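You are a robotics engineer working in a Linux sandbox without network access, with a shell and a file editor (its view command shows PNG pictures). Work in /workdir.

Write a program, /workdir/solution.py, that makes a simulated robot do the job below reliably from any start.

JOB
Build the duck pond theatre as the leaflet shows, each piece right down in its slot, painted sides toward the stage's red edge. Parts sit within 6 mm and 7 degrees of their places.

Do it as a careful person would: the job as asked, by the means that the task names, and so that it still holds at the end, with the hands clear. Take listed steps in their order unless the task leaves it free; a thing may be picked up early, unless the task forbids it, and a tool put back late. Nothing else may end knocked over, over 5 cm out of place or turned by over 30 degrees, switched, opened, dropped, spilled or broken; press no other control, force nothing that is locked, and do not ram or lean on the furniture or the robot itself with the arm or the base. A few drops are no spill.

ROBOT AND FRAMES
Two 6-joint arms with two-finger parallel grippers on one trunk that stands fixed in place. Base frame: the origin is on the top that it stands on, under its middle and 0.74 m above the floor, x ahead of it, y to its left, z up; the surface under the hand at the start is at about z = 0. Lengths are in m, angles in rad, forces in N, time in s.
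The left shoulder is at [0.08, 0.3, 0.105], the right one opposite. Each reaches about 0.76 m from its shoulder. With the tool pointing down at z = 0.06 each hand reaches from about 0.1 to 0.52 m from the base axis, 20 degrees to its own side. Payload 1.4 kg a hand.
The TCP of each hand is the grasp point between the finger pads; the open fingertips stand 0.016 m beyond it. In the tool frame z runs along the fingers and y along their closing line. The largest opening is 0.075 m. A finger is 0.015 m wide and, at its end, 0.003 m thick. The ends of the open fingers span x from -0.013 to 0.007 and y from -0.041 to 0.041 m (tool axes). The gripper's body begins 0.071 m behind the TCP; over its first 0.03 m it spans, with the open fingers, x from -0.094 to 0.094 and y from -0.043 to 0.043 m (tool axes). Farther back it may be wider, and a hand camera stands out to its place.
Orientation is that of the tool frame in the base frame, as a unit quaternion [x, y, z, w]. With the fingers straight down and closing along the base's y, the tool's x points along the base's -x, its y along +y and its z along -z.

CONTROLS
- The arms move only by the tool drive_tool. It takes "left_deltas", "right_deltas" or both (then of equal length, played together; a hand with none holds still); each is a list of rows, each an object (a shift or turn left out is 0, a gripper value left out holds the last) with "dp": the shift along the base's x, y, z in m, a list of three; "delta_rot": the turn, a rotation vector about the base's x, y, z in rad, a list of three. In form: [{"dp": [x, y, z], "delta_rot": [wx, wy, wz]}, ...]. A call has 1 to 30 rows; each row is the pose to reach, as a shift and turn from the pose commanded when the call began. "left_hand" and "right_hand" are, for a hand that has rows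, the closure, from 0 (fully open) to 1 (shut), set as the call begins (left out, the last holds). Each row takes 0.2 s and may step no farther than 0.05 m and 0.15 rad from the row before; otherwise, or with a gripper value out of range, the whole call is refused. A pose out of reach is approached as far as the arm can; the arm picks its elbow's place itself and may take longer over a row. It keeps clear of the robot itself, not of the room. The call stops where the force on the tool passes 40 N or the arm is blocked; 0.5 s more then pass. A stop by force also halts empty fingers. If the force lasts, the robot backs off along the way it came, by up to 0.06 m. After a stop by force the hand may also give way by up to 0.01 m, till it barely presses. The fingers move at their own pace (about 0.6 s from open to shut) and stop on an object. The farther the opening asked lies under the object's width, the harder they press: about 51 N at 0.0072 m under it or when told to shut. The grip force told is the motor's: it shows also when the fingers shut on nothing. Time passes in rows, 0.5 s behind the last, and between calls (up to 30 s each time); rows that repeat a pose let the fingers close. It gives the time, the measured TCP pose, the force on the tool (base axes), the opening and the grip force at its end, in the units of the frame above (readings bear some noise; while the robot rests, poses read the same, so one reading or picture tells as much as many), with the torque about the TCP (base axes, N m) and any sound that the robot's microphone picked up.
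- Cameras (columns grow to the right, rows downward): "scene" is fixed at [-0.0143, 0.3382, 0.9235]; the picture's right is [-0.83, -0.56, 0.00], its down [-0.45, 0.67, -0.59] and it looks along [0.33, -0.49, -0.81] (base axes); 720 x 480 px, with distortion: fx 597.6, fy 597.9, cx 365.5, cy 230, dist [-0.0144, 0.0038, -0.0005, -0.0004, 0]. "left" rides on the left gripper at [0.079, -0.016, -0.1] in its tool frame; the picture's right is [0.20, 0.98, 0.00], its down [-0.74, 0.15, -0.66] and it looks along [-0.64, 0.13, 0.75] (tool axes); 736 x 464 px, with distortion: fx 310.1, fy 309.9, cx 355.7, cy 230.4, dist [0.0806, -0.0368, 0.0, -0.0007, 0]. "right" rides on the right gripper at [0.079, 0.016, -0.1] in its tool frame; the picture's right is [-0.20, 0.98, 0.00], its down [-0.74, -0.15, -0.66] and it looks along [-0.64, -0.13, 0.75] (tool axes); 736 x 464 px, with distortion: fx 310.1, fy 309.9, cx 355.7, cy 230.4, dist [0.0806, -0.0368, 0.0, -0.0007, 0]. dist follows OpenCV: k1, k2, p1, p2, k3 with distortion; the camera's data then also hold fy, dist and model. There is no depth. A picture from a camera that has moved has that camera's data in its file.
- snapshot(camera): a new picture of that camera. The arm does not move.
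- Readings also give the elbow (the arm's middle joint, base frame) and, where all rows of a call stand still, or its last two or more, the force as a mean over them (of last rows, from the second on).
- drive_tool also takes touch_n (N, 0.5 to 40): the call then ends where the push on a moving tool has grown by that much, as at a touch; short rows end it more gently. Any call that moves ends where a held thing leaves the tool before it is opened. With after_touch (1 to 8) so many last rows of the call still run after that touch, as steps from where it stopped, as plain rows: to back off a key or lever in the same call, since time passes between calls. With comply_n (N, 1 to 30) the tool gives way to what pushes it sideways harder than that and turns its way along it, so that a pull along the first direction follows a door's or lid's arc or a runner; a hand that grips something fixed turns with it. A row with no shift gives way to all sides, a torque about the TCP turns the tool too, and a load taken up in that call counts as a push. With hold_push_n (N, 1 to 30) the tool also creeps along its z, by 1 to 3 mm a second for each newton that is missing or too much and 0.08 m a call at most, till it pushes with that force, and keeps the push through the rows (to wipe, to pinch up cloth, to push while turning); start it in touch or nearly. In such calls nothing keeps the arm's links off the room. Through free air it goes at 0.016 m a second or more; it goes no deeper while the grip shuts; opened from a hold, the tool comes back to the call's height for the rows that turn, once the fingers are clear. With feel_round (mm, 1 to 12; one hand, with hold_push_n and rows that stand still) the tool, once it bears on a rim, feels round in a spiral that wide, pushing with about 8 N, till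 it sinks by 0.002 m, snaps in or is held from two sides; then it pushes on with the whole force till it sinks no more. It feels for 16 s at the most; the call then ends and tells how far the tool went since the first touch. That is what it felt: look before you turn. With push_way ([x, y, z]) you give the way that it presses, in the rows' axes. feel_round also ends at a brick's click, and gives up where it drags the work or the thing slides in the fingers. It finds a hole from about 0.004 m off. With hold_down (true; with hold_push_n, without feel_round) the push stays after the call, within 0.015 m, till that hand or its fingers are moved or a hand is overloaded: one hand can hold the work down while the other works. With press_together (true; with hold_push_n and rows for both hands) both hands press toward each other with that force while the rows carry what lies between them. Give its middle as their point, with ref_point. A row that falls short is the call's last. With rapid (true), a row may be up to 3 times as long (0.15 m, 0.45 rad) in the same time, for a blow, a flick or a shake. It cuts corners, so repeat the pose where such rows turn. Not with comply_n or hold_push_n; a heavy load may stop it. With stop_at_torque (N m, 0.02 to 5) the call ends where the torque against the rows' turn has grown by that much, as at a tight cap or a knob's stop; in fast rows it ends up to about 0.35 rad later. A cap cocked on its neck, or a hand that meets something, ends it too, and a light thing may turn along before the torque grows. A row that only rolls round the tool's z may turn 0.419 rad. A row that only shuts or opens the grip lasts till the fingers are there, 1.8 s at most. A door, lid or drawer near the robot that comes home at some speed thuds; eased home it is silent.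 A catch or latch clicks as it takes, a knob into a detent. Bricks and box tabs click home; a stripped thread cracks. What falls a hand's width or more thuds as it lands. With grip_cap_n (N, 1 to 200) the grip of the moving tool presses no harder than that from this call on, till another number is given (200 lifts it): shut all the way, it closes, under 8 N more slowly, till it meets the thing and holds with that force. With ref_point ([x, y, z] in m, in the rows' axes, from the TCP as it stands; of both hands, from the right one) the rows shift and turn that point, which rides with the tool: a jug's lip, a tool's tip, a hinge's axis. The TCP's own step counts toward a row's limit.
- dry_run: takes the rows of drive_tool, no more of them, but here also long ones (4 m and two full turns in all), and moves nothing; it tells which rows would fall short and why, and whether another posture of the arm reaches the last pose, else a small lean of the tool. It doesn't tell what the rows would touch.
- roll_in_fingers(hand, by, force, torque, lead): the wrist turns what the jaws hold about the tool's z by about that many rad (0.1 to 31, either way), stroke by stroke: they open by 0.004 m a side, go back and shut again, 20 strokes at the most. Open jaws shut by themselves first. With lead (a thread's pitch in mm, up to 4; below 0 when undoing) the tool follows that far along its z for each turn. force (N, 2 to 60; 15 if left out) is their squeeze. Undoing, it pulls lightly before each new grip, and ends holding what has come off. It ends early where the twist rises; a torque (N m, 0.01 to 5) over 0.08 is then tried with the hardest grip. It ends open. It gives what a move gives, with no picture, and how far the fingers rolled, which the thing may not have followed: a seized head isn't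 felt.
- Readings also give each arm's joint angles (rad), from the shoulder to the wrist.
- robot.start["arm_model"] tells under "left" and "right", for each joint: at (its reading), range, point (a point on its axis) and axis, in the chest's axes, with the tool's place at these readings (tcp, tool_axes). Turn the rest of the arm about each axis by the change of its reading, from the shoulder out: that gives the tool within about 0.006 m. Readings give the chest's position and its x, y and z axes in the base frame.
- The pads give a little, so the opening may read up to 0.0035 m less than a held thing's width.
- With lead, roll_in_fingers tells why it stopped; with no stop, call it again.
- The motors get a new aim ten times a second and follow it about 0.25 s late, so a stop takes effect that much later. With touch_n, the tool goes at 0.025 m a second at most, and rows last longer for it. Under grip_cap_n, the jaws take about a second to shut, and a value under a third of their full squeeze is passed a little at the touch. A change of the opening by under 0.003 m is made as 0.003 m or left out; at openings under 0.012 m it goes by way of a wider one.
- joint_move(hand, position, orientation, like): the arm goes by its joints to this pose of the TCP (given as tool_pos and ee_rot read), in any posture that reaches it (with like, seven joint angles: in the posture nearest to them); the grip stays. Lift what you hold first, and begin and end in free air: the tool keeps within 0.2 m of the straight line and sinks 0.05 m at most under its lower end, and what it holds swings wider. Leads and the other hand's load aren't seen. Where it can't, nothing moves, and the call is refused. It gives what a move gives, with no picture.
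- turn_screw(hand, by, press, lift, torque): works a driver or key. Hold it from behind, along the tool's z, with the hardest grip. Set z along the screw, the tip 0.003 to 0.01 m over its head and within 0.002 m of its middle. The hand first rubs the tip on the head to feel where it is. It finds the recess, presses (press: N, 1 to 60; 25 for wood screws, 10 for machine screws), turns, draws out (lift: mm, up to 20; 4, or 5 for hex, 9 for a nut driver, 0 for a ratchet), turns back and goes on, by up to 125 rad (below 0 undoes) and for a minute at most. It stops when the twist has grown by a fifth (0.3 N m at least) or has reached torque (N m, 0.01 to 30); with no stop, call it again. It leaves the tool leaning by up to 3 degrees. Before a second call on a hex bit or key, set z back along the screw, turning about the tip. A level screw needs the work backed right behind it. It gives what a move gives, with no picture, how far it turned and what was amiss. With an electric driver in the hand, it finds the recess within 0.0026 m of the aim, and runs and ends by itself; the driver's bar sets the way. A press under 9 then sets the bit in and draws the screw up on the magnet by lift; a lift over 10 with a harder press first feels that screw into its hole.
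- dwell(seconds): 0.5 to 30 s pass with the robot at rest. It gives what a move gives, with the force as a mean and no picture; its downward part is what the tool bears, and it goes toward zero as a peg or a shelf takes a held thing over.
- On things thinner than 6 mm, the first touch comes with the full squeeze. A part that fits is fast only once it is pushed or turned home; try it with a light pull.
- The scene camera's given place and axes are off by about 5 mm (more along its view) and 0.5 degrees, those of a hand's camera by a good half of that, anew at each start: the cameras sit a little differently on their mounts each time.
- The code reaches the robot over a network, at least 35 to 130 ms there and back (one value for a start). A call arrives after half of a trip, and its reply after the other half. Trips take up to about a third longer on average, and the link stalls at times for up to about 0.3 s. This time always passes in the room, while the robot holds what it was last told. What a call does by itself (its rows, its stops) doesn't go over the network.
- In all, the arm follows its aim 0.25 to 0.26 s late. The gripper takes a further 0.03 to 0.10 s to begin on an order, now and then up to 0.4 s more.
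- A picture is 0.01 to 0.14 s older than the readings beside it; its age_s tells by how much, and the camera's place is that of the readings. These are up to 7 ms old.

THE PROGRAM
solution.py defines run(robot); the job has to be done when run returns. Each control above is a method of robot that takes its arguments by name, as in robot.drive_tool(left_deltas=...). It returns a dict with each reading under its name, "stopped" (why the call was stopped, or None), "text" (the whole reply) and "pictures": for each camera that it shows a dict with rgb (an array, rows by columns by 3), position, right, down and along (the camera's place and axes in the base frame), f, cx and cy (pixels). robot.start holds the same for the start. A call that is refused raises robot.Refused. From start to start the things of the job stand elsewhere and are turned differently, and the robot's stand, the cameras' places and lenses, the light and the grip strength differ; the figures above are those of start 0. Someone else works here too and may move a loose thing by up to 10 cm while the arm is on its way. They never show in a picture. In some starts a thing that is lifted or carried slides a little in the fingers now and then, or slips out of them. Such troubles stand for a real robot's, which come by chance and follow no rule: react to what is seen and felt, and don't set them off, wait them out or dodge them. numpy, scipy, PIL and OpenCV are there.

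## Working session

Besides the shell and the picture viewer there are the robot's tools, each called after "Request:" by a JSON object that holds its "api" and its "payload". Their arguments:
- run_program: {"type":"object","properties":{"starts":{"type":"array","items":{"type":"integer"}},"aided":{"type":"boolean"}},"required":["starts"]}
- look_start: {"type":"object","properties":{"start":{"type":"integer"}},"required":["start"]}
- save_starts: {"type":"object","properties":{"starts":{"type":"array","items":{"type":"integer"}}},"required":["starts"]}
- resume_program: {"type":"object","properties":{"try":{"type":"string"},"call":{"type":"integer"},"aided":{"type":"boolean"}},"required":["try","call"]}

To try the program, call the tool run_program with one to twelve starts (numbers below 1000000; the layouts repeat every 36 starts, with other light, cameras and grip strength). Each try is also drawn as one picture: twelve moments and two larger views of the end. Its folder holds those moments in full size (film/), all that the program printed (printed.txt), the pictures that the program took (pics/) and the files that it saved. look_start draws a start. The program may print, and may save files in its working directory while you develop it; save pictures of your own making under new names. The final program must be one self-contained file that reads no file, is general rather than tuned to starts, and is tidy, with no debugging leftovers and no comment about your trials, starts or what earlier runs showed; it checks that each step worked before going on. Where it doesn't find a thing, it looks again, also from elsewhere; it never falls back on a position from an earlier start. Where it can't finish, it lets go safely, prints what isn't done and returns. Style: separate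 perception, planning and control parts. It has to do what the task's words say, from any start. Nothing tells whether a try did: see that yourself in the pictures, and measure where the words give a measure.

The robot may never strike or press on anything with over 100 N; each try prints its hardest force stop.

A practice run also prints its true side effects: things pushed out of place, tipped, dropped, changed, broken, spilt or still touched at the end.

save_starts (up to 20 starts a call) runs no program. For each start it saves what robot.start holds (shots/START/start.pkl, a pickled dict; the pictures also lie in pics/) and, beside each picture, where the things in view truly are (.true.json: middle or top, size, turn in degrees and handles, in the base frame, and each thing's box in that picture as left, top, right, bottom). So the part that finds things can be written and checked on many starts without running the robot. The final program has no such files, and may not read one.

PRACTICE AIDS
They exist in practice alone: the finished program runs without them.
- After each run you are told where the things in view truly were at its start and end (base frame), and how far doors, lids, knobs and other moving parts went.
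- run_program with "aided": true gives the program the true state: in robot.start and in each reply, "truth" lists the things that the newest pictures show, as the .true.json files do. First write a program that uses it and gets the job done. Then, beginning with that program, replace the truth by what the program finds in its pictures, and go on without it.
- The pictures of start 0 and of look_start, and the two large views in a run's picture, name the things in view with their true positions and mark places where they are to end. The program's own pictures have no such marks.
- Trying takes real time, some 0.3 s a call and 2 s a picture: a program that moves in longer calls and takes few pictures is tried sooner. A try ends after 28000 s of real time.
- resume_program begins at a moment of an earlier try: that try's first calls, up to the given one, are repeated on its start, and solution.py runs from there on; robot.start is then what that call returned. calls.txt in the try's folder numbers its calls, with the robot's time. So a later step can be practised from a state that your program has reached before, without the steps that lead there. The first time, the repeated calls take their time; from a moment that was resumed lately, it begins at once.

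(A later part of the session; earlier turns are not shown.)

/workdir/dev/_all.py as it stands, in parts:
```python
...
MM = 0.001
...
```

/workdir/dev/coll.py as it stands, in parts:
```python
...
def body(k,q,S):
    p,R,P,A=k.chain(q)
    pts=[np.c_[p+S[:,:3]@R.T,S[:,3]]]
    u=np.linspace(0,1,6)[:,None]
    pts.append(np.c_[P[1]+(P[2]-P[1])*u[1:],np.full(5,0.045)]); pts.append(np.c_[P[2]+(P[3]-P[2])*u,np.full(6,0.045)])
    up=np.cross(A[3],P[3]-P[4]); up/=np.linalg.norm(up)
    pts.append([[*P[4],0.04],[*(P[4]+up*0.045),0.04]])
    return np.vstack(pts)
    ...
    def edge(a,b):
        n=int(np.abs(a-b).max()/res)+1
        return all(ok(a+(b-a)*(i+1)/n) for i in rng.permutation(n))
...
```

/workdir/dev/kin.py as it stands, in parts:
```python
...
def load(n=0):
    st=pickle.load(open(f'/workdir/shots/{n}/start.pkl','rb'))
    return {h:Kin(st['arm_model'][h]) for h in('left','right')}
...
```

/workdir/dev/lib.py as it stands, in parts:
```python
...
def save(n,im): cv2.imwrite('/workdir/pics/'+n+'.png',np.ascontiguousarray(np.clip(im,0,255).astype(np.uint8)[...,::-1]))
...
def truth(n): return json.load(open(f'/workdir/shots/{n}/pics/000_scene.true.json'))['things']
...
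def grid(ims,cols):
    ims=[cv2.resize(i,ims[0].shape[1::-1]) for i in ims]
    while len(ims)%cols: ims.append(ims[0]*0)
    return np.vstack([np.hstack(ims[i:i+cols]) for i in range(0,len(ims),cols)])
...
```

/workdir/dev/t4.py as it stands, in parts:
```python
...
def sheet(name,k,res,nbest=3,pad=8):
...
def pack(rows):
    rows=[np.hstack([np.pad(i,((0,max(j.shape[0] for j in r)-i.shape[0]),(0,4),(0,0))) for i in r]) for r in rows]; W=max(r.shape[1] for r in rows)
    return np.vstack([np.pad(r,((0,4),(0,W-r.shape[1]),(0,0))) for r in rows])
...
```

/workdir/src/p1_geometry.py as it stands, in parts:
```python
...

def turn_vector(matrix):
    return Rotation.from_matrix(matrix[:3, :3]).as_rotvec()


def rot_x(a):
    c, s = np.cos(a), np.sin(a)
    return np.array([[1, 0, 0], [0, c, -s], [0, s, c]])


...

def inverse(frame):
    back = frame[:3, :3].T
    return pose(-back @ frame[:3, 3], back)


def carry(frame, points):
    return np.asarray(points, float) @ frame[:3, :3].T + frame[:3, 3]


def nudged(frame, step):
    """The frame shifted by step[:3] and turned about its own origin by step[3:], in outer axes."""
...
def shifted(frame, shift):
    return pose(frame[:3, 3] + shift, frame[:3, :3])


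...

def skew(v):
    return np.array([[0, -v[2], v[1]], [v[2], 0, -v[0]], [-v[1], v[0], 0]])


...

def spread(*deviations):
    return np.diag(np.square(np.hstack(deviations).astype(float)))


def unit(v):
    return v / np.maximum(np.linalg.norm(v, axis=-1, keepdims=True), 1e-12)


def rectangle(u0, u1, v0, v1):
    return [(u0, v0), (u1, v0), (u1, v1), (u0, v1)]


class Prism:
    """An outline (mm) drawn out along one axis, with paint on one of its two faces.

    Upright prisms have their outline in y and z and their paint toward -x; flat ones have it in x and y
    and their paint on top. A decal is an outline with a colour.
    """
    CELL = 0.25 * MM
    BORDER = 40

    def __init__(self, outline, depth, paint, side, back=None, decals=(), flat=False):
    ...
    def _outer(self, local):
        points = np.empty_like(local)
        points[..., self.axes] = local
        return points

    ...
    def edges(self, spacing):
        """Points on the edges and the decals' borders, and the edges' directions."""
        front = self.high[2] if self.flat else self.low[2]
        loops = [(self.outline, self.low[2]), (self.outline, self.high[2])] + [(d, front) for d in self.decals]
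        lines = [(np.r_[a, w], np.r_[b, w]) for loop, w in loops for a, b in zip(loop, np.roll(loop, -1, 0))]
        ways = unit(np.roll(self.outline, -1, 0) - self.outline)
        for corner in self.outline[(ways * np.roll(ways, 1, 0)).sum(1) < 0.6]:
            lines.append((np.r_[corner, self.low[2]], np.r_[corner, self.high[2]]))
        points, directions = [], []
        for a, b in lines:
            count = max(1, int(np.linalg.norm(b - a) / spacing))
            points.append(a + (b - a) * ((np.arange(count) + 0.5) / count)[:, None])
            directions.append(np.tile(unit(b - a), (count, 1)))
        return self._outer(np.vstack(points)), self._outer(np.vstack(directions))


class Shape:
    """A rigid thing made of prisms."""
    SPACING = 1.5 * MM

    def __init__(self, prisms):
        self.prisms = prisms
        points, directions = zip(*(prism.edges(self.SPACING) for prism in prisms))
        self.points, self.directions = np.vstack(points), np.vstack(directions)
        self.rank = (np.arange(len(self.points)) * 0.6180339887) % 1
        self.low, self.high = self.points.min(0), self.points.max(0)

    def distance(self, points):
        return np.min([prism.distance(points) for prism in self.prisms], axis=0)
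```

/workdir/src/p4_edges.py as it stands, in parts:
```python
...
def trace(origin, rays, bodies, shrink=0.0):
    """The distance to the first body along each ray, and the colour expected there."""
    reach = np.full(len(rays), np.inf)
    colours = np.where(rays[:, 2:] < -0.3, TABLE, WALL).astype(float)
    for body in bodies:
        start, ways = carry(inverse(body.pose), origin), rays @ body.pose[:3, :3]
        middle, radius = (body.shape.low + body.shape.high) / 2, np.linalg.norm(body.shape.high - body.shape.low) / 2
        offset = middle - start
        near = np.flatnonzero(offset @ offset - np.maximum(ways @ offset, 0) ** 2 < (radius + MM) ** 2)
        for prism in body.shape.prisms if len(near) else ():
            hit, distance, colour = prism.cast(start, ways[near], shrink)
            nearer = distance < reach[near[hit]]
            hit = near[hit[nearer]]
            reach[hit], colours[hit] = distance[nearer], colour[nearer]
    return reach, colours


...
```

```bash
cd /workdir/dev; cat >> t5.py <<'EOF'
    S=[n for n in names if n[:3] in('bas','mou','off')]+['flex1','flex2','flex3','flex4','dir0','dir1']
    a=X[:,[names.index(n) for n in S]]; w=np.ones(len(Y))
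    for _ in range(20):
        x=np.linalg.solve((a.T*w)@a+np.eye(len(S))/.03**2,(a.T*w)@Y); r=Y-a@x; w=1/(1+(r/2)**2)
    r=r.reshape(-1,6)/W
    print({n:round(v*1000,1) for n,v in zip(S,x.tolist())})
    for i,rr,q in zip(I,r,Q): print(i,(rr*1000).round(1),'q',q[:6].round(1),'g',q[9:12].round(2))
EOF
python t5.py | tail -40
```

```text
{'base0': 2.9, 'base1': -1.5, 'base2': -3.3, 'base3': -0.9, 'base4': -16.1, 'base5': 4.7, 'mount0': -2.1, 'mount1': -0.2, 'mount2': -0.0, 'mount3': -1.0, 'mount4': -0.4, 'mount5': 24.1, 'off0': 4.7, 'off1': 10.2, 'off2': 9.4, 'off3': -1.9, 'off4': 54.7, 'off5': 24.1, 'gback3': 3.9, 'dir0': -2.9, 'gain4': -19.7, 'link1_3': 4.1, 'link3_0': -1.9, 'gain5': -1.4, 'flex4': -42.0, 'link0_3': 2.8, 'link2_0': -1.1}
{'base0': 2.7, 'base1': -1.1, 'base2': -2.2, 'base3': 0.2, 'base4': -16.5, 'base5': 3.8, 'mount0': -2.1, 'mount1': 0.1, 'mount2': 0.1, 'mount3': -2.1, 'mount4': 0.2, 'mount5': 23.9, 'off0': 3.8, 'off1': 4.2, 'off2': 1.2, 'off3': 3.2, 'off4': 18.8, 'off5': 24.0, 'flex1': 0.5, 'flex2': 1.4, 'flex3': 8.2, 'flex4': 15.9, 'dir0': -2.7, 'dir1': -0.1}
6 [-0.4 -0.6 -1.5  1.1 -3.4 -1.4] q [-0.9  0.1  1.5  1.2  1.3 -0.8] g [0.39 0.09 0.  ]
9 [-0.4 -0.2 -0.1  0.3  0.6 -1.2] q [-0.5  0.1  1.5  1.4  1.  -0.5] g [ 0.06  0.2  -0.01]
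12 [-0.4 -0.2 -0.1  0.9 -0.8 -2.1] q [-0.5 -0.3  1.8  1.2  1.  -0.8] g [ 0.54  0.18 -0.  ]
15 [ 0.   0.2  0.2 -0.1 -2.2  1.6] q [-0.1 -0.1  2.   1.2  0.9 -0.6] g [-0.03  0.23 -0.01]
18 [-0.   0.1  0.4 -1.   0.   0.8] q [-0.1 -0.3  2.3  0.9  1.1 -0.1] g [ 0.4   0.16 -0.01]
21 [ 0.1  0.1  0.  -1.8  0.6 -0.8] q [ 0.1 -0.5  2.4  0.8  1.1  0. ] g [ 0.52  0.16 -0.01]
24 [-0.2  0.2  0.2 -0.1 -0.2  0.4] q [ 0.5 -0.6  2.3  0.8  1.2 -0.1] g [ 0.69  0.13 -0.01]
27 [-0.   0.7  0.3  1.  -0.3  0.4] q [ 0.4 -0.2  2.1  0.5  1.9 -0. ] g [ 0.79 -0.11  0.01]
30 [ 0.2 -0.4 -0.3 -0.7 -0.9 -1.2] q [ 0.5 -0.2  2.   1.   1.9  0.3] g [ 0.51 -0.12  0.01]
33 [ 0.4  0.3 -0.3  0.4 -1.5 -3.4] q [ 0.6 -0.1  1.9  1.5  2.1  0. ] g [-0.22 -0.18  0.01]
36 [-0.9 -0.4  0.  -3.4  0.5  1.3] q [ 0.6  0.1  1.8  1.2  1.5 -0.1] g [ 0.14  0.01 -0.  ]
39 [-0.5 -0.1 -0.4 -0.8  1.1 -0.3] q [ 0.6  0.   1.9  1.   1.5 -0.6] g [ 0.25 -0.01  0.  ]
42 [ 0.1  0.  -0.3  2.   2.   0.3] q [ 0.6 -0.4  1.7  1.4  1.7 -0.4] g [ 0.54 -0.06  0.01]
45 [ 0.4 -1.2 -0.5 -1.1  1.2 -2.3] q [ 1.2  0.   1.7  1.3  2.2 -0.8] g [ 0.16 -0.24  0.01]
48 [ 0.1  0.1  0.1  2.2 -1.2  1.6] q [ 0.5  0.4  1.8  1.2  2.6 -0.1] g [-0.37 -0.31  0.02]
51 [ 0.6 -0.   0.   0.1 -0.4 -1.7] q [ 1.  -0.3  2.3  1.3  2.2  0.1] g [-0.25 -0.24  0.02]
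54 [-0.1  0.1 -0.1  0.2  3.2  6.5] q [ 0.8 -0.4  2.3  1.2  2.5  0.7] g [-0.   -0.3   0.02]
57 [-0.2  0.2 -0.1 -1.8  4.6  6.7] q [ 0.8 -0.4  2.3  1.2  2.5  0.7] g [ 0.   -0.3   0.02]
60 [-0.3  0.1  0.2  1.5  0.3  6.2] q [ 0.8 -0.2  2.2  1.2  2.7  1. ] g [-0.15 -0.33  0.01]
63 [-0.2  0.1  0.1 -0.5  0.5  7.1] q [ 0.8 -0.2  2.2  1.2  2.7  1. ] g [-0.15 -0.33  0.01]
66 [-5.9 -0.3 -1.6 -0.8 16.3 -2.3] q [ 0.9 -0.5  2.4  0.7  2.6  0.6] g [ 0.54 -0.29  0.01]
69 [ 0.4 -0.4  0.4 -0.7 -2.1 -0.7] q [ 0.4 -0.5  2.4  0.9  2.1 -1.2] g [ 0.42 -0.19  0.01]
74 [ 0.4 -0.5  0.4 -0.7 -0.2  1.9] q [-0.5 -0.5  2.   1.2  1.6 -0.6] g [ 0.49 -0.04  0.01]
77 [ 0.4 -0.6  0.4 -0.   0.   1.5] q [-0.5 -0.5  2.   1.2  1.6 -0.6] g [ 0.49 -0.04  0.01]
80 [ 0.4 -0.5  0.3 -0.2 -1.1  3.4] q [-0.5 -0.5  2.   1.2  1.6 -0.6] g [ 0.49 -0.04  0.01]
83 [-0.3  0.2  0.  -0.8  0.8 -0.6] q [-0.6 -0.5  1.8  1.4  1.5 -0.5] g [0.51 0.03 0.  ]
86 [ 0.3  0.1 -0.3  1.7 -1.4 -2. ] q [-0.7 -0.5  1.9  1.3  1.5 -1.4] g [0.65 0.01 0.01]
89 [-0.   0.3 -0.1  0.4  1.1  1. ] q [-1.  -0.2  1.9  1.3  1.3 -1.2] g [ 0.1   0.08 -0.  ]
92 [-0.   0.4 -0.1 -1.2  1.3  0.3] q [-1.  -0.2  1.9  1.3  1.3 -1.2] g [ 0.09  0.08 -0.  ]
95 [-0.   0.4 -0.1 -0.6  1.5 -0. ] q [-1.  -0.2  1.9  1.3  1.3 -1.2] g [ 0.09  0.08 -0.  ]
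100 [-0.   0.3  0.1  2.6 -1.5  0.3] q [-0.2 -0.1  1.7  1.3  1.1 -1.5] g [0.38 0.15 0.01]
103 [-0.1 -1.  -1.   4.8  0.9 -1.4] q [ 0.5 -0.1  1.5  1.4  1.4 -1.9] g [0.46 0.05 0.01]
107 [ 0.1 -0.3  0.3  1.1  4.5  2.2] q [0.2 0.1 1.7 1.3 1.  0.7] g [ 0.02  0.22 -0.01]
110 [ 0.5  0.4  0.   2.9 -0.5  1.5] q [ 0.7 -0.1  1.9  1.5  1.8  1.4] g [-0.25 -0.07  0.01]
113 [-0.8  1.3 -0.2 -0.1  0.3  7.4] q [0.3 0.4 1.3 1.5 1.6 1.9] g [-0.11  0.01  0.  ]
116 [-0.  -0.1  0.2 -1.3 -1.5 -0. ] q [0.4 0.5 1.2 1.5 1.6 1.8] g [-0.02  0.02  0.  ]
119 [-0.6 -0.3 -0.5  3.1 -2.4 -1.6] q [-1.   0.2  1.5  1.3  0.8 -0.1] g [ 0.26  0.25 -0.02]
122 [ 0.3  1.2  0.8 -3.9  0.2 -4.9] q [-1.   0.2  1.8  0.5  0.7 -0.9] g [0.69 0.22 0.  ]
```

```bash
cd /workdir/dev; python -c "
from lib import *
L=pickle.load(open('/workdir/runs/007_start0/log.pkl','rb'))
print(type(L),len(L))
P=[e for e in L if e['kind']=='pic']
for i,e in enumerate(P): print(i,e['h'],e['tag'],e['r'][e['h']+'_finger_gap'])
ims=[cv2.resize(np.ascontiguousarray(e['pic']['rgb'][::-1,::-1][:300,150:620]),None,fx=1.6,fy=1.6,interpolation=cv2.INTER_CUBIC) for e in P]
save('a',grid(ims[:8],2))
"
```

```text
<class 'list'> 36
0 right grip0 0.0749
1 left grip0 0.0749
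2 right grip0.33 0.0499
3 left grip0.33 0.0499
4 right grip0.66 0.0259
5 left grip0.66 0.0259
6 right grip1 0.0
7 left grip1 0.0
8 right grip0 0.0749
9 left grip0 0.0749
10 left see 0.0749Traceback (most recent call last):
  File "<string>", line 6, in <module>
    for i,e in enumerate(P): print(i,e['h'],e['tag'],e['r'][e['h']+'_finger_gap'])
                                                     ~~~~~~^^^^^^^^^^^^^^^^^^^^^^
KeyError: 'scene_finger_gap'
```

View /workdir/pics/a.png

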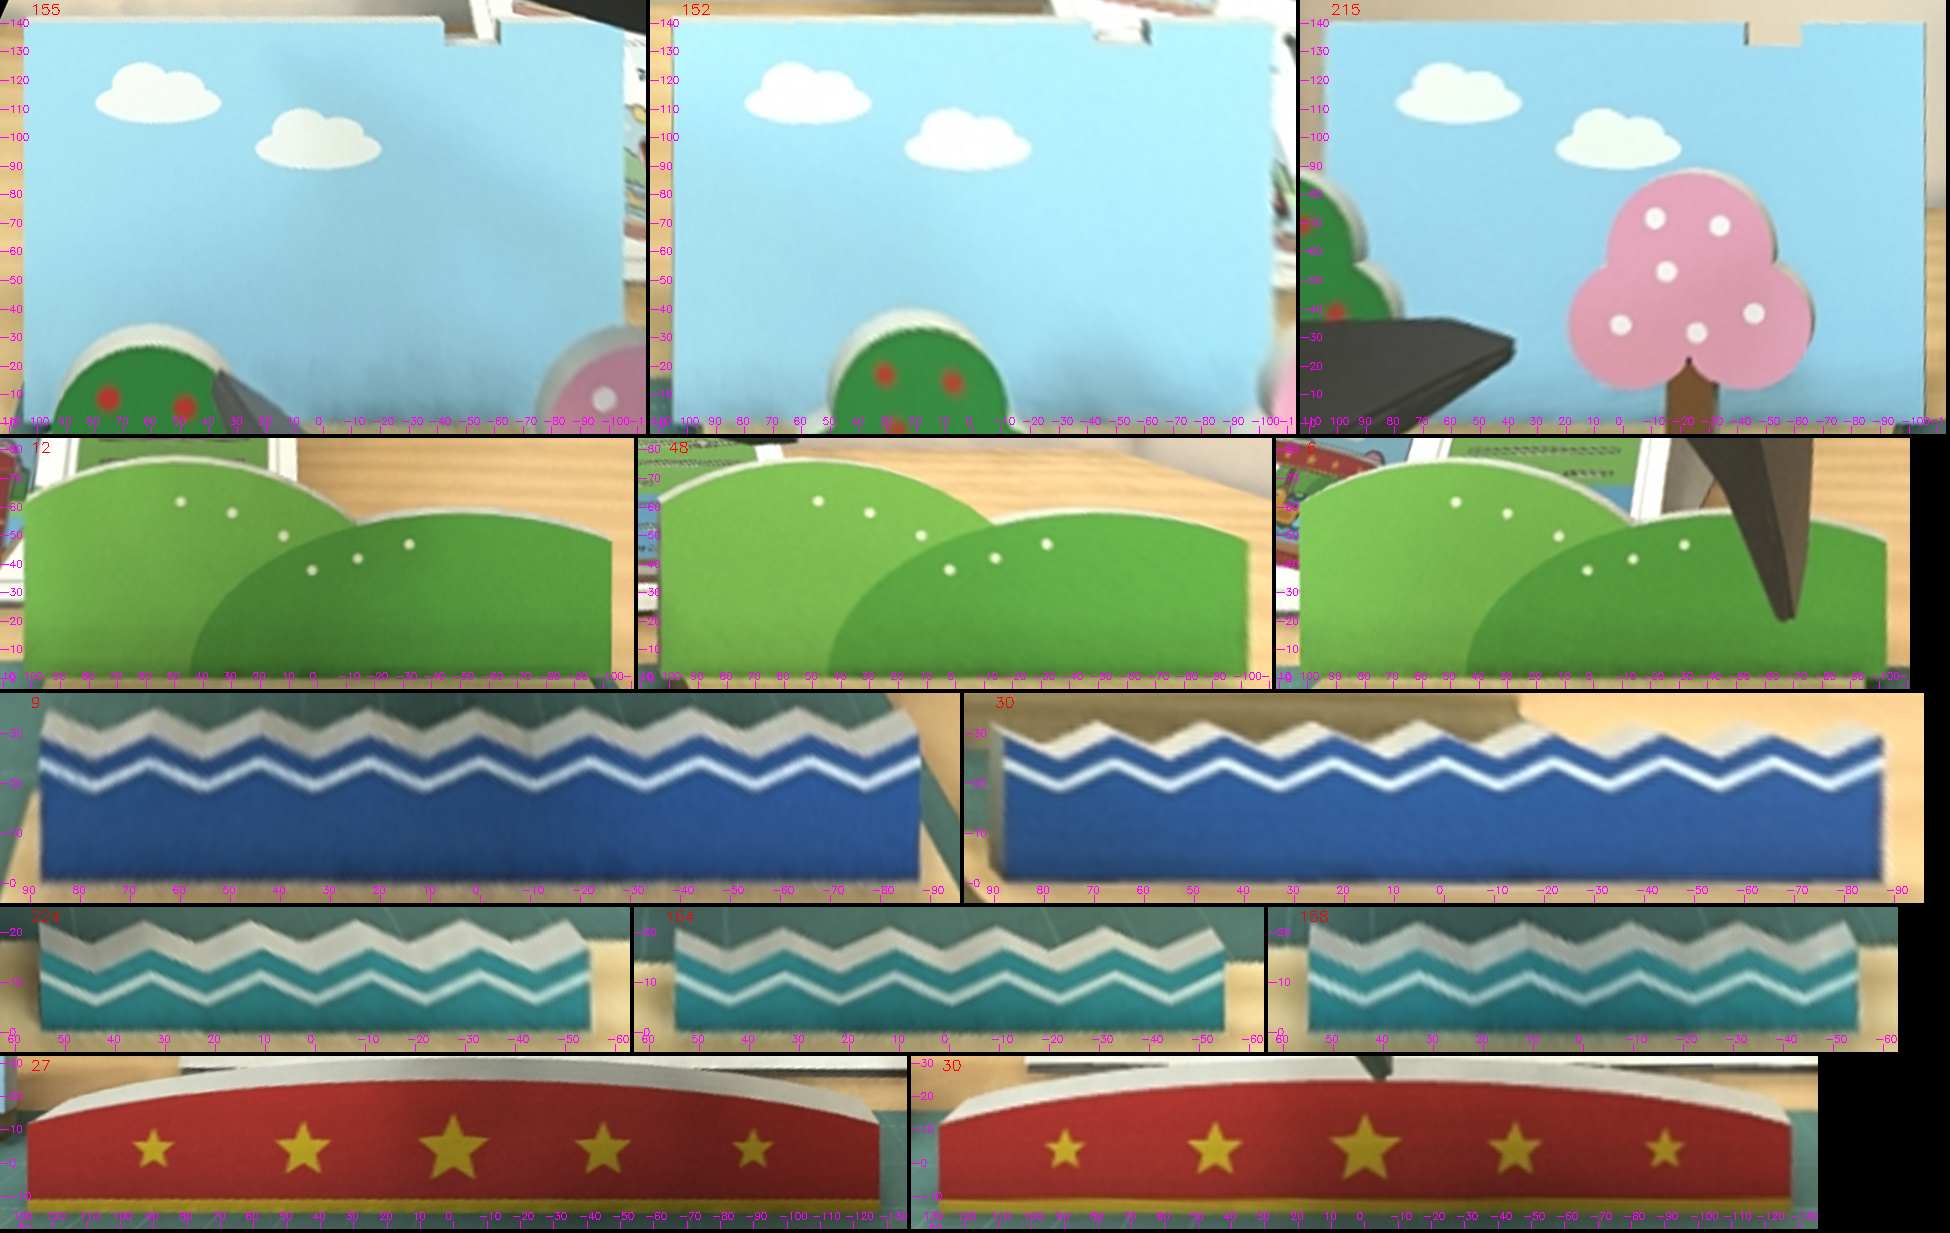

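View /workdir/pics/b.png

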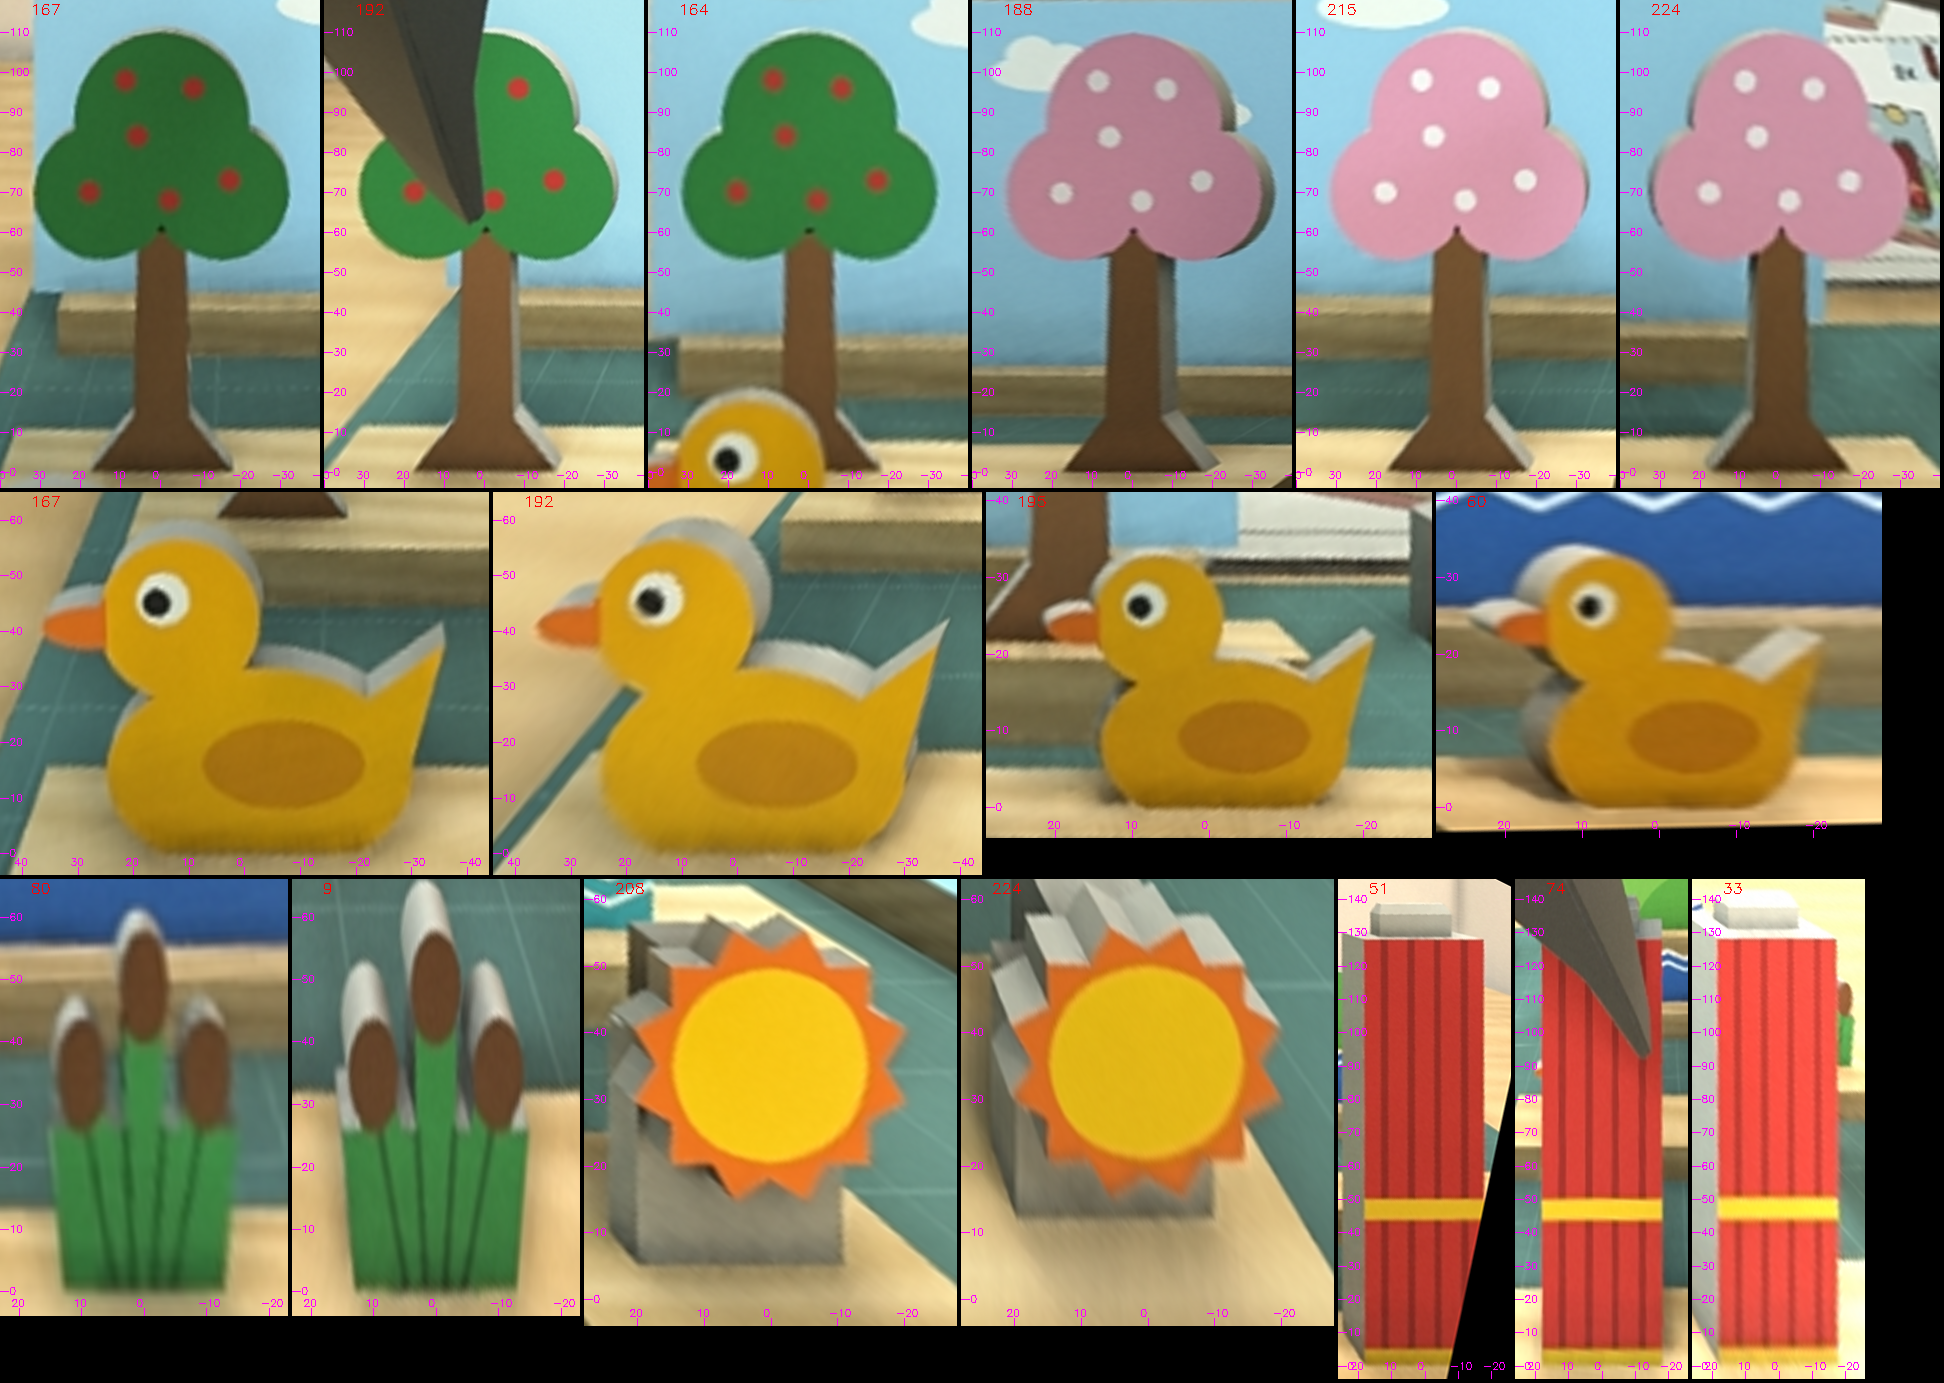

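```bash
cd /workdir/dev; python -c "
from lib import *
L=pickle.load(open('/workdir/runs/007_start0/log.pkl','rb'))
P=[e for e in L if e['kind']=='pic']
ims=[cv2.resize(np.ascontiguousarray(P[i]['pic']['rgb'][::-1,::-1][:300,130:630]),None,fx=1.5,fy=1.5,interpolation=cv2.INTER_CUBIC) for i in (0,1,4,7)]
save('c',grid(ims[:8],2))
"
```

```text
(no output)
```

View /workdir/pics/c.png

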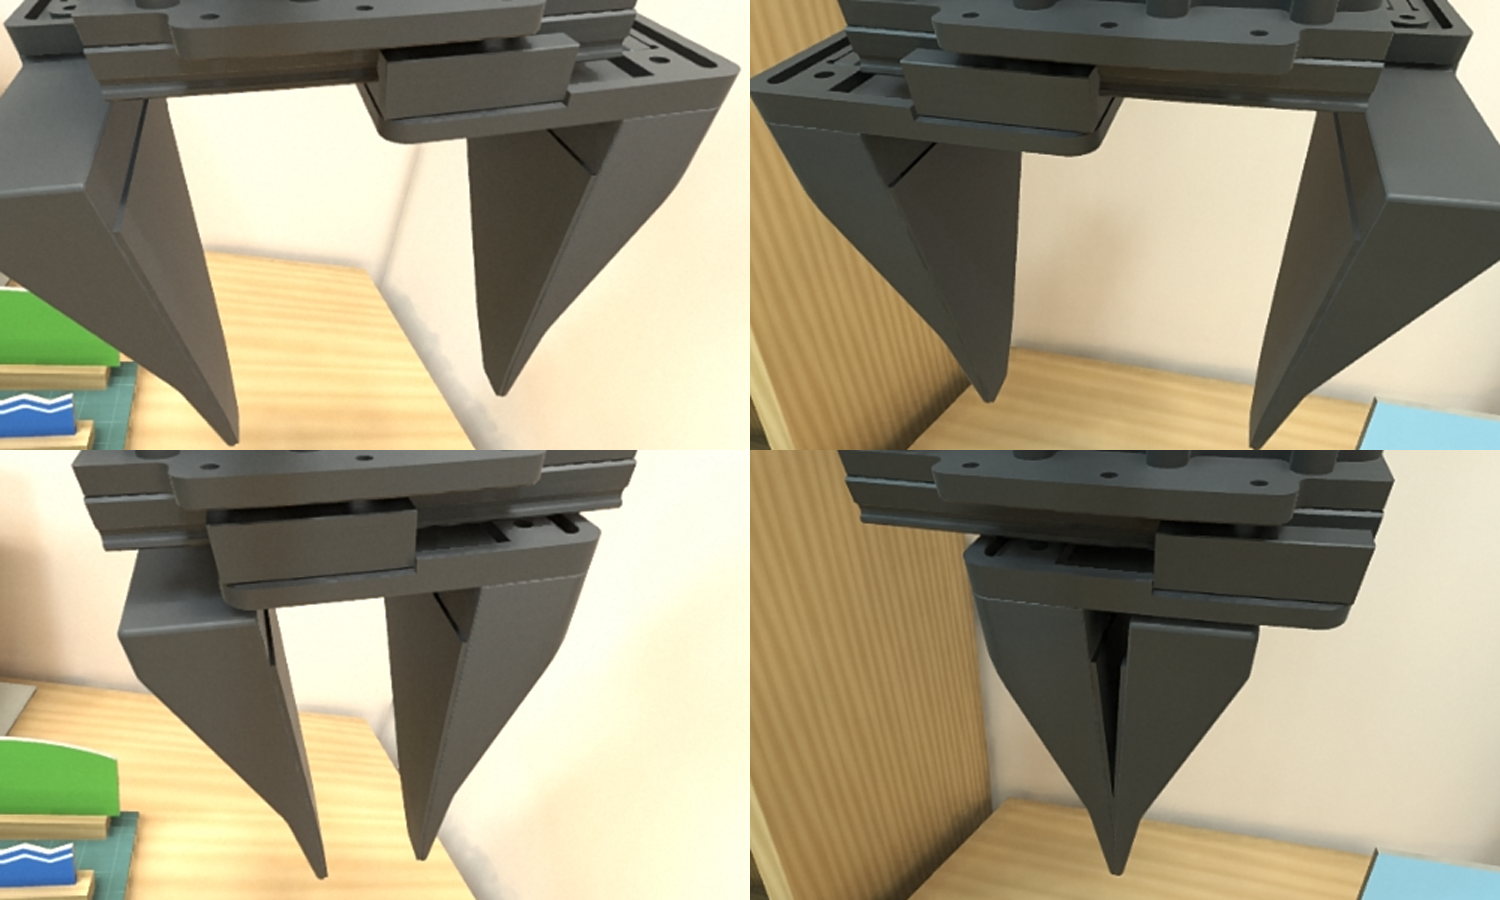

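```bash
cd /workdir; python - <<'EOF'
import re
s=open('src/p1_geometry.py').read()
a=s.index('def rot_x(a):'); b=s.index('def inverse(frame):')
s=s[:a]+'''def about(axis, angle):
    """Rotations about one of the three axes, for one angle or an array of them."""
    matrix = np.zeros(np.shape(angle) + (3, 3))
    i, j = (axis + 1) % 3, (axis + 2) % 3
    matrix[..., axis, axis] = 1
    matrix[..., i, i] = matrix[..., j, j] = np.cos(angle)
    matrix[..., j, i] = np.sin(angle)
    matrix[..., i, j] = -matrix[..., j, i]
    return matrix


def pose(position=(0, 0, 0), rotation=np.eye(3)):
    matrix = np.zeros(np.broadcast_shapes(np.shape(position)[:-1], np.shape(rotation)[:-2]) + (4, 4))
    matrix[..., :3, :3], matrix[..., :3, 3], matrix[..., 3, 3] = rotation, position, 1
    return matrix


'''+s[b:]
s=s.replace('''def inverse(frame):
    back = frame[:3, :3].T
    return pose(-back @ frame[:3, 3], back)


def carry(frame, points):
    return np.asarray(points, float) @ frame[:3, :3].T + frame[:3, 3]
''','''def inverse(frame):
    back = np.swapaxes(frame[..., :3, :3], -1, -2)
    return pose(-(back @ frame[..., :3, 3:])[..., 0], back)


def carry(frame, points):
    """The points of a frame (or of each of a stack of frames) in outer axes."""
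    shift = frame[..., None, :3, 3] if frame.ndim > 2 else frame[:3, 3]
    return np.asarray(points, float) @ np.swapaxes(frame[..., :3, :3], -1, -2) + shift
''')
s=s.replace('''    return pose(frame[:3, 3] + shift, frame[:3, :3])''','''    return pose(frame[..., :3, 3] + shift, frame[..., :3, :3])''')
s=s.replace('''def turn_vector(matrix):
    return Rotation.from_matrix(matrix[:3, :3]).as_rotvec()
''','''def turn_vector(matrix):
    m = matrix
    sines = np.array([m[2, 1] - m[1, 2], m[0, 2] - m[2, 0], m[1, 0] - m[0, 1]]) / 2
    sine, cosine = np.linalg.norm(sines), (m[0, 0] + m[1, 1] + m[2, 2] - 1) / 2
    if cosine < -0.9:
        return Rotation.from_matrix(m[:3, :3]).as_rotvec()
    return sines * (np.arctan2(sine, cosine) / sine if sine > 1e-12 else 1)
''')
a=s.index('def skew(v):'); b=s.index('def spread(')
s=s[:a]+s[b:]
s=s.replace('''class Prism:
''','''def ellipse(u, v, width, height=None, count=None):
    height = height or width
    angles = np.linspace(0, 2 * np.pi, count or int(10 * np.sqrt(max(width, height))), endpoint=False)
    return np.c_[u + width * np.cos(angles), v + height * np.sin(angles)]


def star(u, v, outer, inner, tips, first):
    angles = np.radians(first) + np.arange(2 * tips) * np.pi / tips
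    return np.tile([outer, inner], tips)[:, None] * np.c_[np.cos(angles), np.sin(angles)] + (u, v)


def merged(outlines, within=rectangle(-150, 150, 0, 150)):
    """The outline of several overlapping ones, cut to a rectangle."""
    fine = 16
    low = np.maximum(np.vstack(outlines).min(0), np.min(within, 0))
    high = np.minimum(np.vstack(outlines).max(0), np.max(within, 0))
    image = np.zeros(np.rint((high - low) * fine).astype(int)[::-1] + 1, np.uint8)
    for outline in outlines:
        cv2.fillPoly(image, [np.rint((np.array(outline) - low) * fine).astype(np.int32)], 1)
    contour = max(cv2.findContours(image, cv2.RETR_EXTERNAL, cv2.CHAIN_APPROX_SIMPLE)[0], key=cv2.contourArea)
    return cv2.approxPolyDP(contour, 0.1 * fine, True)[:, 0] / fine + low


def sampled(lines, spacing):
    """Points along straight lines, and the lines' directions there."""
    points, directions = [], []
    for a, b in lines:
        count = max(1, int(np.linalg.norm(b - a) / spacing))
        points.append(a + (b - a) * ((np.arange(count) + 0.5) / count)[:, None])
        directions.append(np.tile(unit(b - a), (count, 1)))
    return np.vstack(points), np.vstack(directions)


class Wedge:
    """A solid of one colour between two level rectangles, each given as z, x from and to, y from and to (mm)."""

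    def __init__(self, first, second, colour):
        self.corners = np.array([[(x, y, z) for x, y in rectangle(*box)] for z, *box in (first, second)]) * MM
        a, b = self.corners
        normals = unit(np.r_[np.cross(np.roll(a, -1, 0) - a, b - a), [(0, 0, 1), (0, 0, 1)]])
        anchors = np.r_[a, a[:1], b[:1]]
        self.normals = normals * np.sign((normals * (anchors - self.corners.mean((0, 1)))).sum(1))[:, None]
        self.levels = (self.normals * anchors).sum(1)
        self.colour = np.array(colour, float)

    def distance(self, points):
        return (points @ self.normals.T - self.levels).max(-1)

    def cast(self, origin, rays, shrink):
        slopes = rays @ self.normals.T
        steps = (self.levels - shrink - self.normals @ origin) / np.where(np.abs(slopes) < 1e-9, 1e-9, slopes)
        near = np.where(slopes <= -1e-9, steps, 0).max(1)
        hit = np.flatnonzero(near < np.where(slopes > -1e-9, steps, np.inf).min(1))
        return hit, near[hit], np.tile(self.colour, (len(hit), 1))

    def edges(self, spacing):
        a, b = self.corners
        return sampled([*zip(a, np.roll(a, 1, 0)), *zip(b, np.roll(b, 1, 0)), *zip(a, b)], spacing)


class Prism:
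''')
a=s.index('        points, directions = [], []\n        for a, b in lines:\n            count',s.index('class Prism')); b=s.index('class Shape:')
s=s[:a]+'''        return [self._outer(part) for part in sampled(lines, spacing)]


'''+s[b:]
s=s.replace('''    """A rigid thing made of prisms."""''','''    """A rigid thing made of prisms and wedges."""''').replace('def __init__(self, prisms):\n        self.prisms = prisms','def __init__(self, solids):\n        self.solids = solids').replace('prism.edges(self.SPACING) for prism in prisms','solid.edges(self.SPACING) for solid in solids').replace('prism.distance(points) for prism in self.prisms','solid.distance(points) for solid in self.solids')
s=s.replace("def ellipse(u, v, width, height=None, count=None):","def ellipse(u, v, width, height=None):").replace("count or int(10","int(10")
open('src/p1_geometry.py','w').write(s)
s=open('src/p4_edges.py').read()
s=s.replace("for prism in body.shape.prisms if","for solid in body.shape.solids if").replace("prism.cast(","solid.cast(")
open('src/p4_edges.py','w').write(s)
EOF
cat > src/p2_kit.py <<'EOF'
# ======================================================================================
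# The kit. All in mm. The board's frame: origin on the table under the stage's middle, x toward the back.
# A piece's frame: origin where its shoulder meets the middle of its tab, painted face toward -x.
# ======================================================================================

TABLE, WALL, DARK = (225, 195, 135), (225, 215, 195), (58, 58, 54)
MAT, WOOD, WOOD_SIDE = (85, 128, 115), (232, 208, 150), (135, 118, 80)
WHITE, HOLE, CARD_EDGE, CARD_BACK = (235, 235, 225), (70, 62, 48), (190, 190, 178), (160, 160, 150)
GRASS, POND, BANK, RED, YELLOW = (170, 225, 110), (155, 215, 250), (220, 160, 100), (175, 50, 45), (215, 170, 30)
BROWN, ORANGE = (110, 72, 42), (228, 112, 38)
MAT_TOP, RACK_TOP, STAGE_TOP, TAB_DEPTH = 9, 24, 29, 13
SLOT_WIDTH = 4.4


def tab(length):
    half = length / 2
    return [Wedge((-TAB_DEPTH, -2, 2, -half, half), (0, -2, 2, -half, half), CARD_BACK)]


def card(outline, paint, decals, tab_length):
    return Shape([Prism(outline, (-2, 2), paint, CARD_EDGE, CARD_BACK, decals)] + tab(tab_length))


def sky_shape():
    outline = [(105, 0), (105, 140), (-43, 140), (-43, 132), (-62, 132), (-62, 140), (-105, 140), (-105, 0)]
    cloud = merged([ellipse(0, 20, 22, 7.5), ellipse(6, 26, 10, 8), ellipse(-8, 25, 8.5, 6)]) - (0, 20)
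    return card(outline, (150, 205, 235), [(cloud + (57, 112), WHITE), (cloud + (1, 96), WHITE)], 100)


def hill_shape():
    light, dark, frame = ellipse(48, 0, 88, 76), ellipse(-50, 0, 94, 58), rectangle(-103, 103, 0, 90)
    dots = [(ellipse(y, z, 2), WHITE) for y, z in ((48, 62), (30, 58), (12, 50), (2, 38), (-14, 42), (-32, 47))]
    return card(merged([light, dark], frame), (120, 185, 80), [(merged([dark], frame), (85, 155, 65))] + dots, 76)


def tree_shape(crown_colour, dot_colour):
    trunk = [(17, 0), (7, 12), (6, 62), (-6, 62), (-7, 12), (-17, 0)]
    crown = [ellipse(14.5, 70, 17.2), ellipse(-14.5, 70, 17.2), ellipse(0, 88, 21.8)]
    dots = [(ellipse(y, z, 2.7), dot_colour) for y, z in ((9, 98), (-8, 96), (6, 84), (18, 70), (-2, 68), (-17, 73))]
    return card(merged([trunk] + crown), BROWN, [(merged(crown), crown_colour)] + dots, 28)


def wave_shape(crests, height, paint, tab_length):
    top = np.c_[11.0 * np.arange(-crests + 1, crests), height - 5 * (np.arange(2 * crests - 1) % 2)]
    foam = np.r_[top - (0, 4.8), top[::-1] - (0, 7.0)]
    return card(np.r_[top, [(top[-1, 0], 0), (top[0, 0], 0)]], paint, [(foam, (190, 210, 215))], tab_length)


def duck_shape(scale, tab_length):
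    head, beak = ellipse(14.5, 42, 14.2), ellipse(30, 40.5, 9.3, 4)
    outline = merged([ellipse(0, 15, 27.7, 18), head, beak, [(-18, 27), (-33.5, 37), (-27.5, 13), (-18, 13)]])
    decals = [(merged([beak], rectangle(28.5, 45, 0, 60)), ORANGE), (ellipse(-4.5, 16, 14.7, 8.2), (180, 125, 20)),
              (ellipse(17.5, 45.3, 5), WHITE), (ellipse(18.5, 45, 2.6), DARK)]
    return card(outline * scale, YELLOW, [(shape * scale, colour) for shape, colour in decals], tab_length)


def reed_shape():
    heads = [ellipse(10, 35, 4.1, 9), ellipse(-10, 35, 4.1, 9), ellipse(0, 49, 4.1, 9)]
    stalks = [[(13, 0), (15, 26), (-15, 26), (-13, 0)], rectangle(-3.2, 3.2, 20, 44), rectangle(8, 12, 20, 30),
              rectangle(-12, -8, 20, 30)]
    return card(merged(stalks + heads), (62, 130, 58), [(head, BROWN) for head in heads], 13)


def sun_shape():
    """Its origin is where its hook rests on an edge."""
    outline = star(0, 0, 20.4, 15.8, 12, 15)
    return Shape([Prism(outline, (-5.5, 5.5), ORANGE, CARD_EDGE, CARD_BACK, [(ellipse(0, 0, 14.5), (240, 200, 25))])])


def pillar_shape():
    bands = [(rectangle(-18, 18, 0, 5), YELLOW), (rectangle(-18, 18, 44, 50), YELLOW)]
    top_tab = Wedge((128, -2, 2, -11, 11), (138, -2, 2, -11, 11), CARD_EDGE)
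    return Shape([Prism(rectangle(-18, 18, 0, 128), (-5, 5), RED, CARD_EDGE, CARD_BACK, bands), top_tab] + tab(22))


def arch_shape():
    """Its origin is the middle of its underside."""
    y = np.linspace(-128, 128, 25)
    outline = np.r_[np.c_[y, 39.3 - 13 * (y / 128) ** 2], [(128, 0), (-128, 0)]]
    stars = [(star(y, 18.7, r, 0.42 * r, 5, 90), YELLOW) for y, r in ((0, 11), (45, 8.7), (-45, 8.7), (90, 6.4), (-90, 6.4))]
    return Shape([Prism(outline, (-6.5, 6.5), RED, CARD_EDGE, CARD_BACK, [(rectangle(-128, 128, 0, 4), YELLOW)] + stars)])


# In the leaflet's order: name, shape, place in the racks (x, y), slot in the stage (x, y, length).
def kit_list():
    duckling, reed, pillar = duck_shape(0.583, 18), reed_shape(), pillar_shape()
    return [
        ("sky", sky_shape(), (182, 267), (82, 0, 101)),
        ("sun", sun_shape(), None, None),
        ("hill", hill_shape(), (182, -267), (54, 0, 77)),
        ("apple tree", tree_shape((50, 125, 58), (190, 55, 45)), (112, 322), (26, 66, 29)),
        ("cherry tree", tree_shape((215, 150, 175), WHITE), (112, 212), (26, -66, 29)),
        ("long wave", wave_shape(9, 30, (45, 88, 145), 58), (112, -267), (-2, 0, 59)),
        ("mother duck", duck_shape(1, 30), (42, 318), (-30, 42, 31)),
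        ("first duckling", duckling, (42, 204), (-30, -16, 19)),
        ("second duckling", duckling, (42, -206), (-30, -60, 19)),
        ("right reed", reed, (42, -275), (-58, -76, 14)),
        ("left reed", reed, (42, -340), (-58, 76, 14)),
        ("short wave", wave_shape(6, 17, (48, 130, 130), 44), (-23, 267), (-58, 0, 45)),
        ("left pillar", pillar, (-23, -222), (-84, 108, 23)),
        ("right pillar", pillar, (-23, -312), (-84, -108, 23)),
        ("arch", arch_shape(), None, None),
    ]


def board_shape(slots):
    decals = [(rectangle(12, 98, -130, 130), GRASS), (rectangle(-98, -70, -130, 130), BANK)]
    decals += [(rectangle(x - SLOT_WIDTH / 2, x + SLOT_WIDTH / 2, y - size / 2, y + size / 2), HOLE) for x, y, size in slots]
    blocks = [rectangle(x - 11, x + 11, y - 95, y + 95) for x in (182, 112, 42, -23) for y in (267, -267)]
    blocks.append(rectangle(-96, -66, 237, 297))
    return Shape([Prism(rectangle(-98.5, 98, -130, 130), (MAT_TOP, STAGE_TOP), POND, (110, 95, 65), decals=decals, flat=True),
                  Prism(rectangle(-113, 207, -380, 380), (0, MAT_TOP), MAT, (170, 145, 100), flat=True)]
                 + [Prism(block, (MAT_TOP, RACK_TOP), WOOD, WOOD_SIDE, flat=True) for block in blocks])
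EOF
cd dev; cat > t6.py <<'EOF'
from lib import *
import t4
K=kit_list()
def over(name,k,res,shape,y,z=24,n=2):
    t=[t for t in truth(0) if t['name']==name][k]; c=np.array(t['centre'])-[*t4.xy,0]; s=t['size']; pad=8
    hw=np.ceil(s[0]*500+pad)/1000; top=np.ceil(t['foot_top_z'][1]*1000+pad)/1000
    ims=t4.sheet(name,k,res,n); pr=shape.solids[0]
    for im in ims:
        for o in [pr.outline]+pr.decals:
            P=sampled(list(zip(o,np.roll(o,1,0))),res*6)[0] if len(o)<30 else sampled(list(zip(o,np.roll(o,1,0))),res*6)[0]
            for p in P:
                cv2.circle(im,(int(round((c[1]+hw-p[0]-y/1000)/res*16)),int(round((top-p[1]-z/1000)/res*16))),10,(255,0,0) if name not in('star arch',) else (0,0,255),-1,cv2.LINE_AA,4)
    return ims
S={k[0]:k for k in K}
save('a',t4.pack([over('sky flat',0,.0003,S['sky'][1],267,n=1)+over('apple tree',0,.00022,S['apple tree'][1],322,n=1)+over('reed clump',0,.00014,S['left reed'][1],-275,n=2),over('hill flat',0,.00025,S['hill'][1],-267,n=1)+over('mother duck',0,.00016,S['mother duck'][1],318,n=1)+over('duckling',0,.00013,S['first duckling'][1],204,n=1),over('long wave strip',0,.00022,S['long wave'][1],-267,n=1)+over('star arch',0,.00028,S['arch'][1],0,9,n=1)]))
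EOF
python t6.py
```

```text
Traceback (most recent call last):
  File "/workdir/dev/t6.py", line 2, in <module>
    import t4
  File "/workdir/dev/t4.py", line 2, in <module>
    import t2
  File "/workdir/dev/t2.py", line 4, in <module>
    board=Body(board_shape(),np.eye(4))
               ~~~~~~~~~~~^^
TypeError: board_shape() missing 1 required positional argument: 'slots'
```

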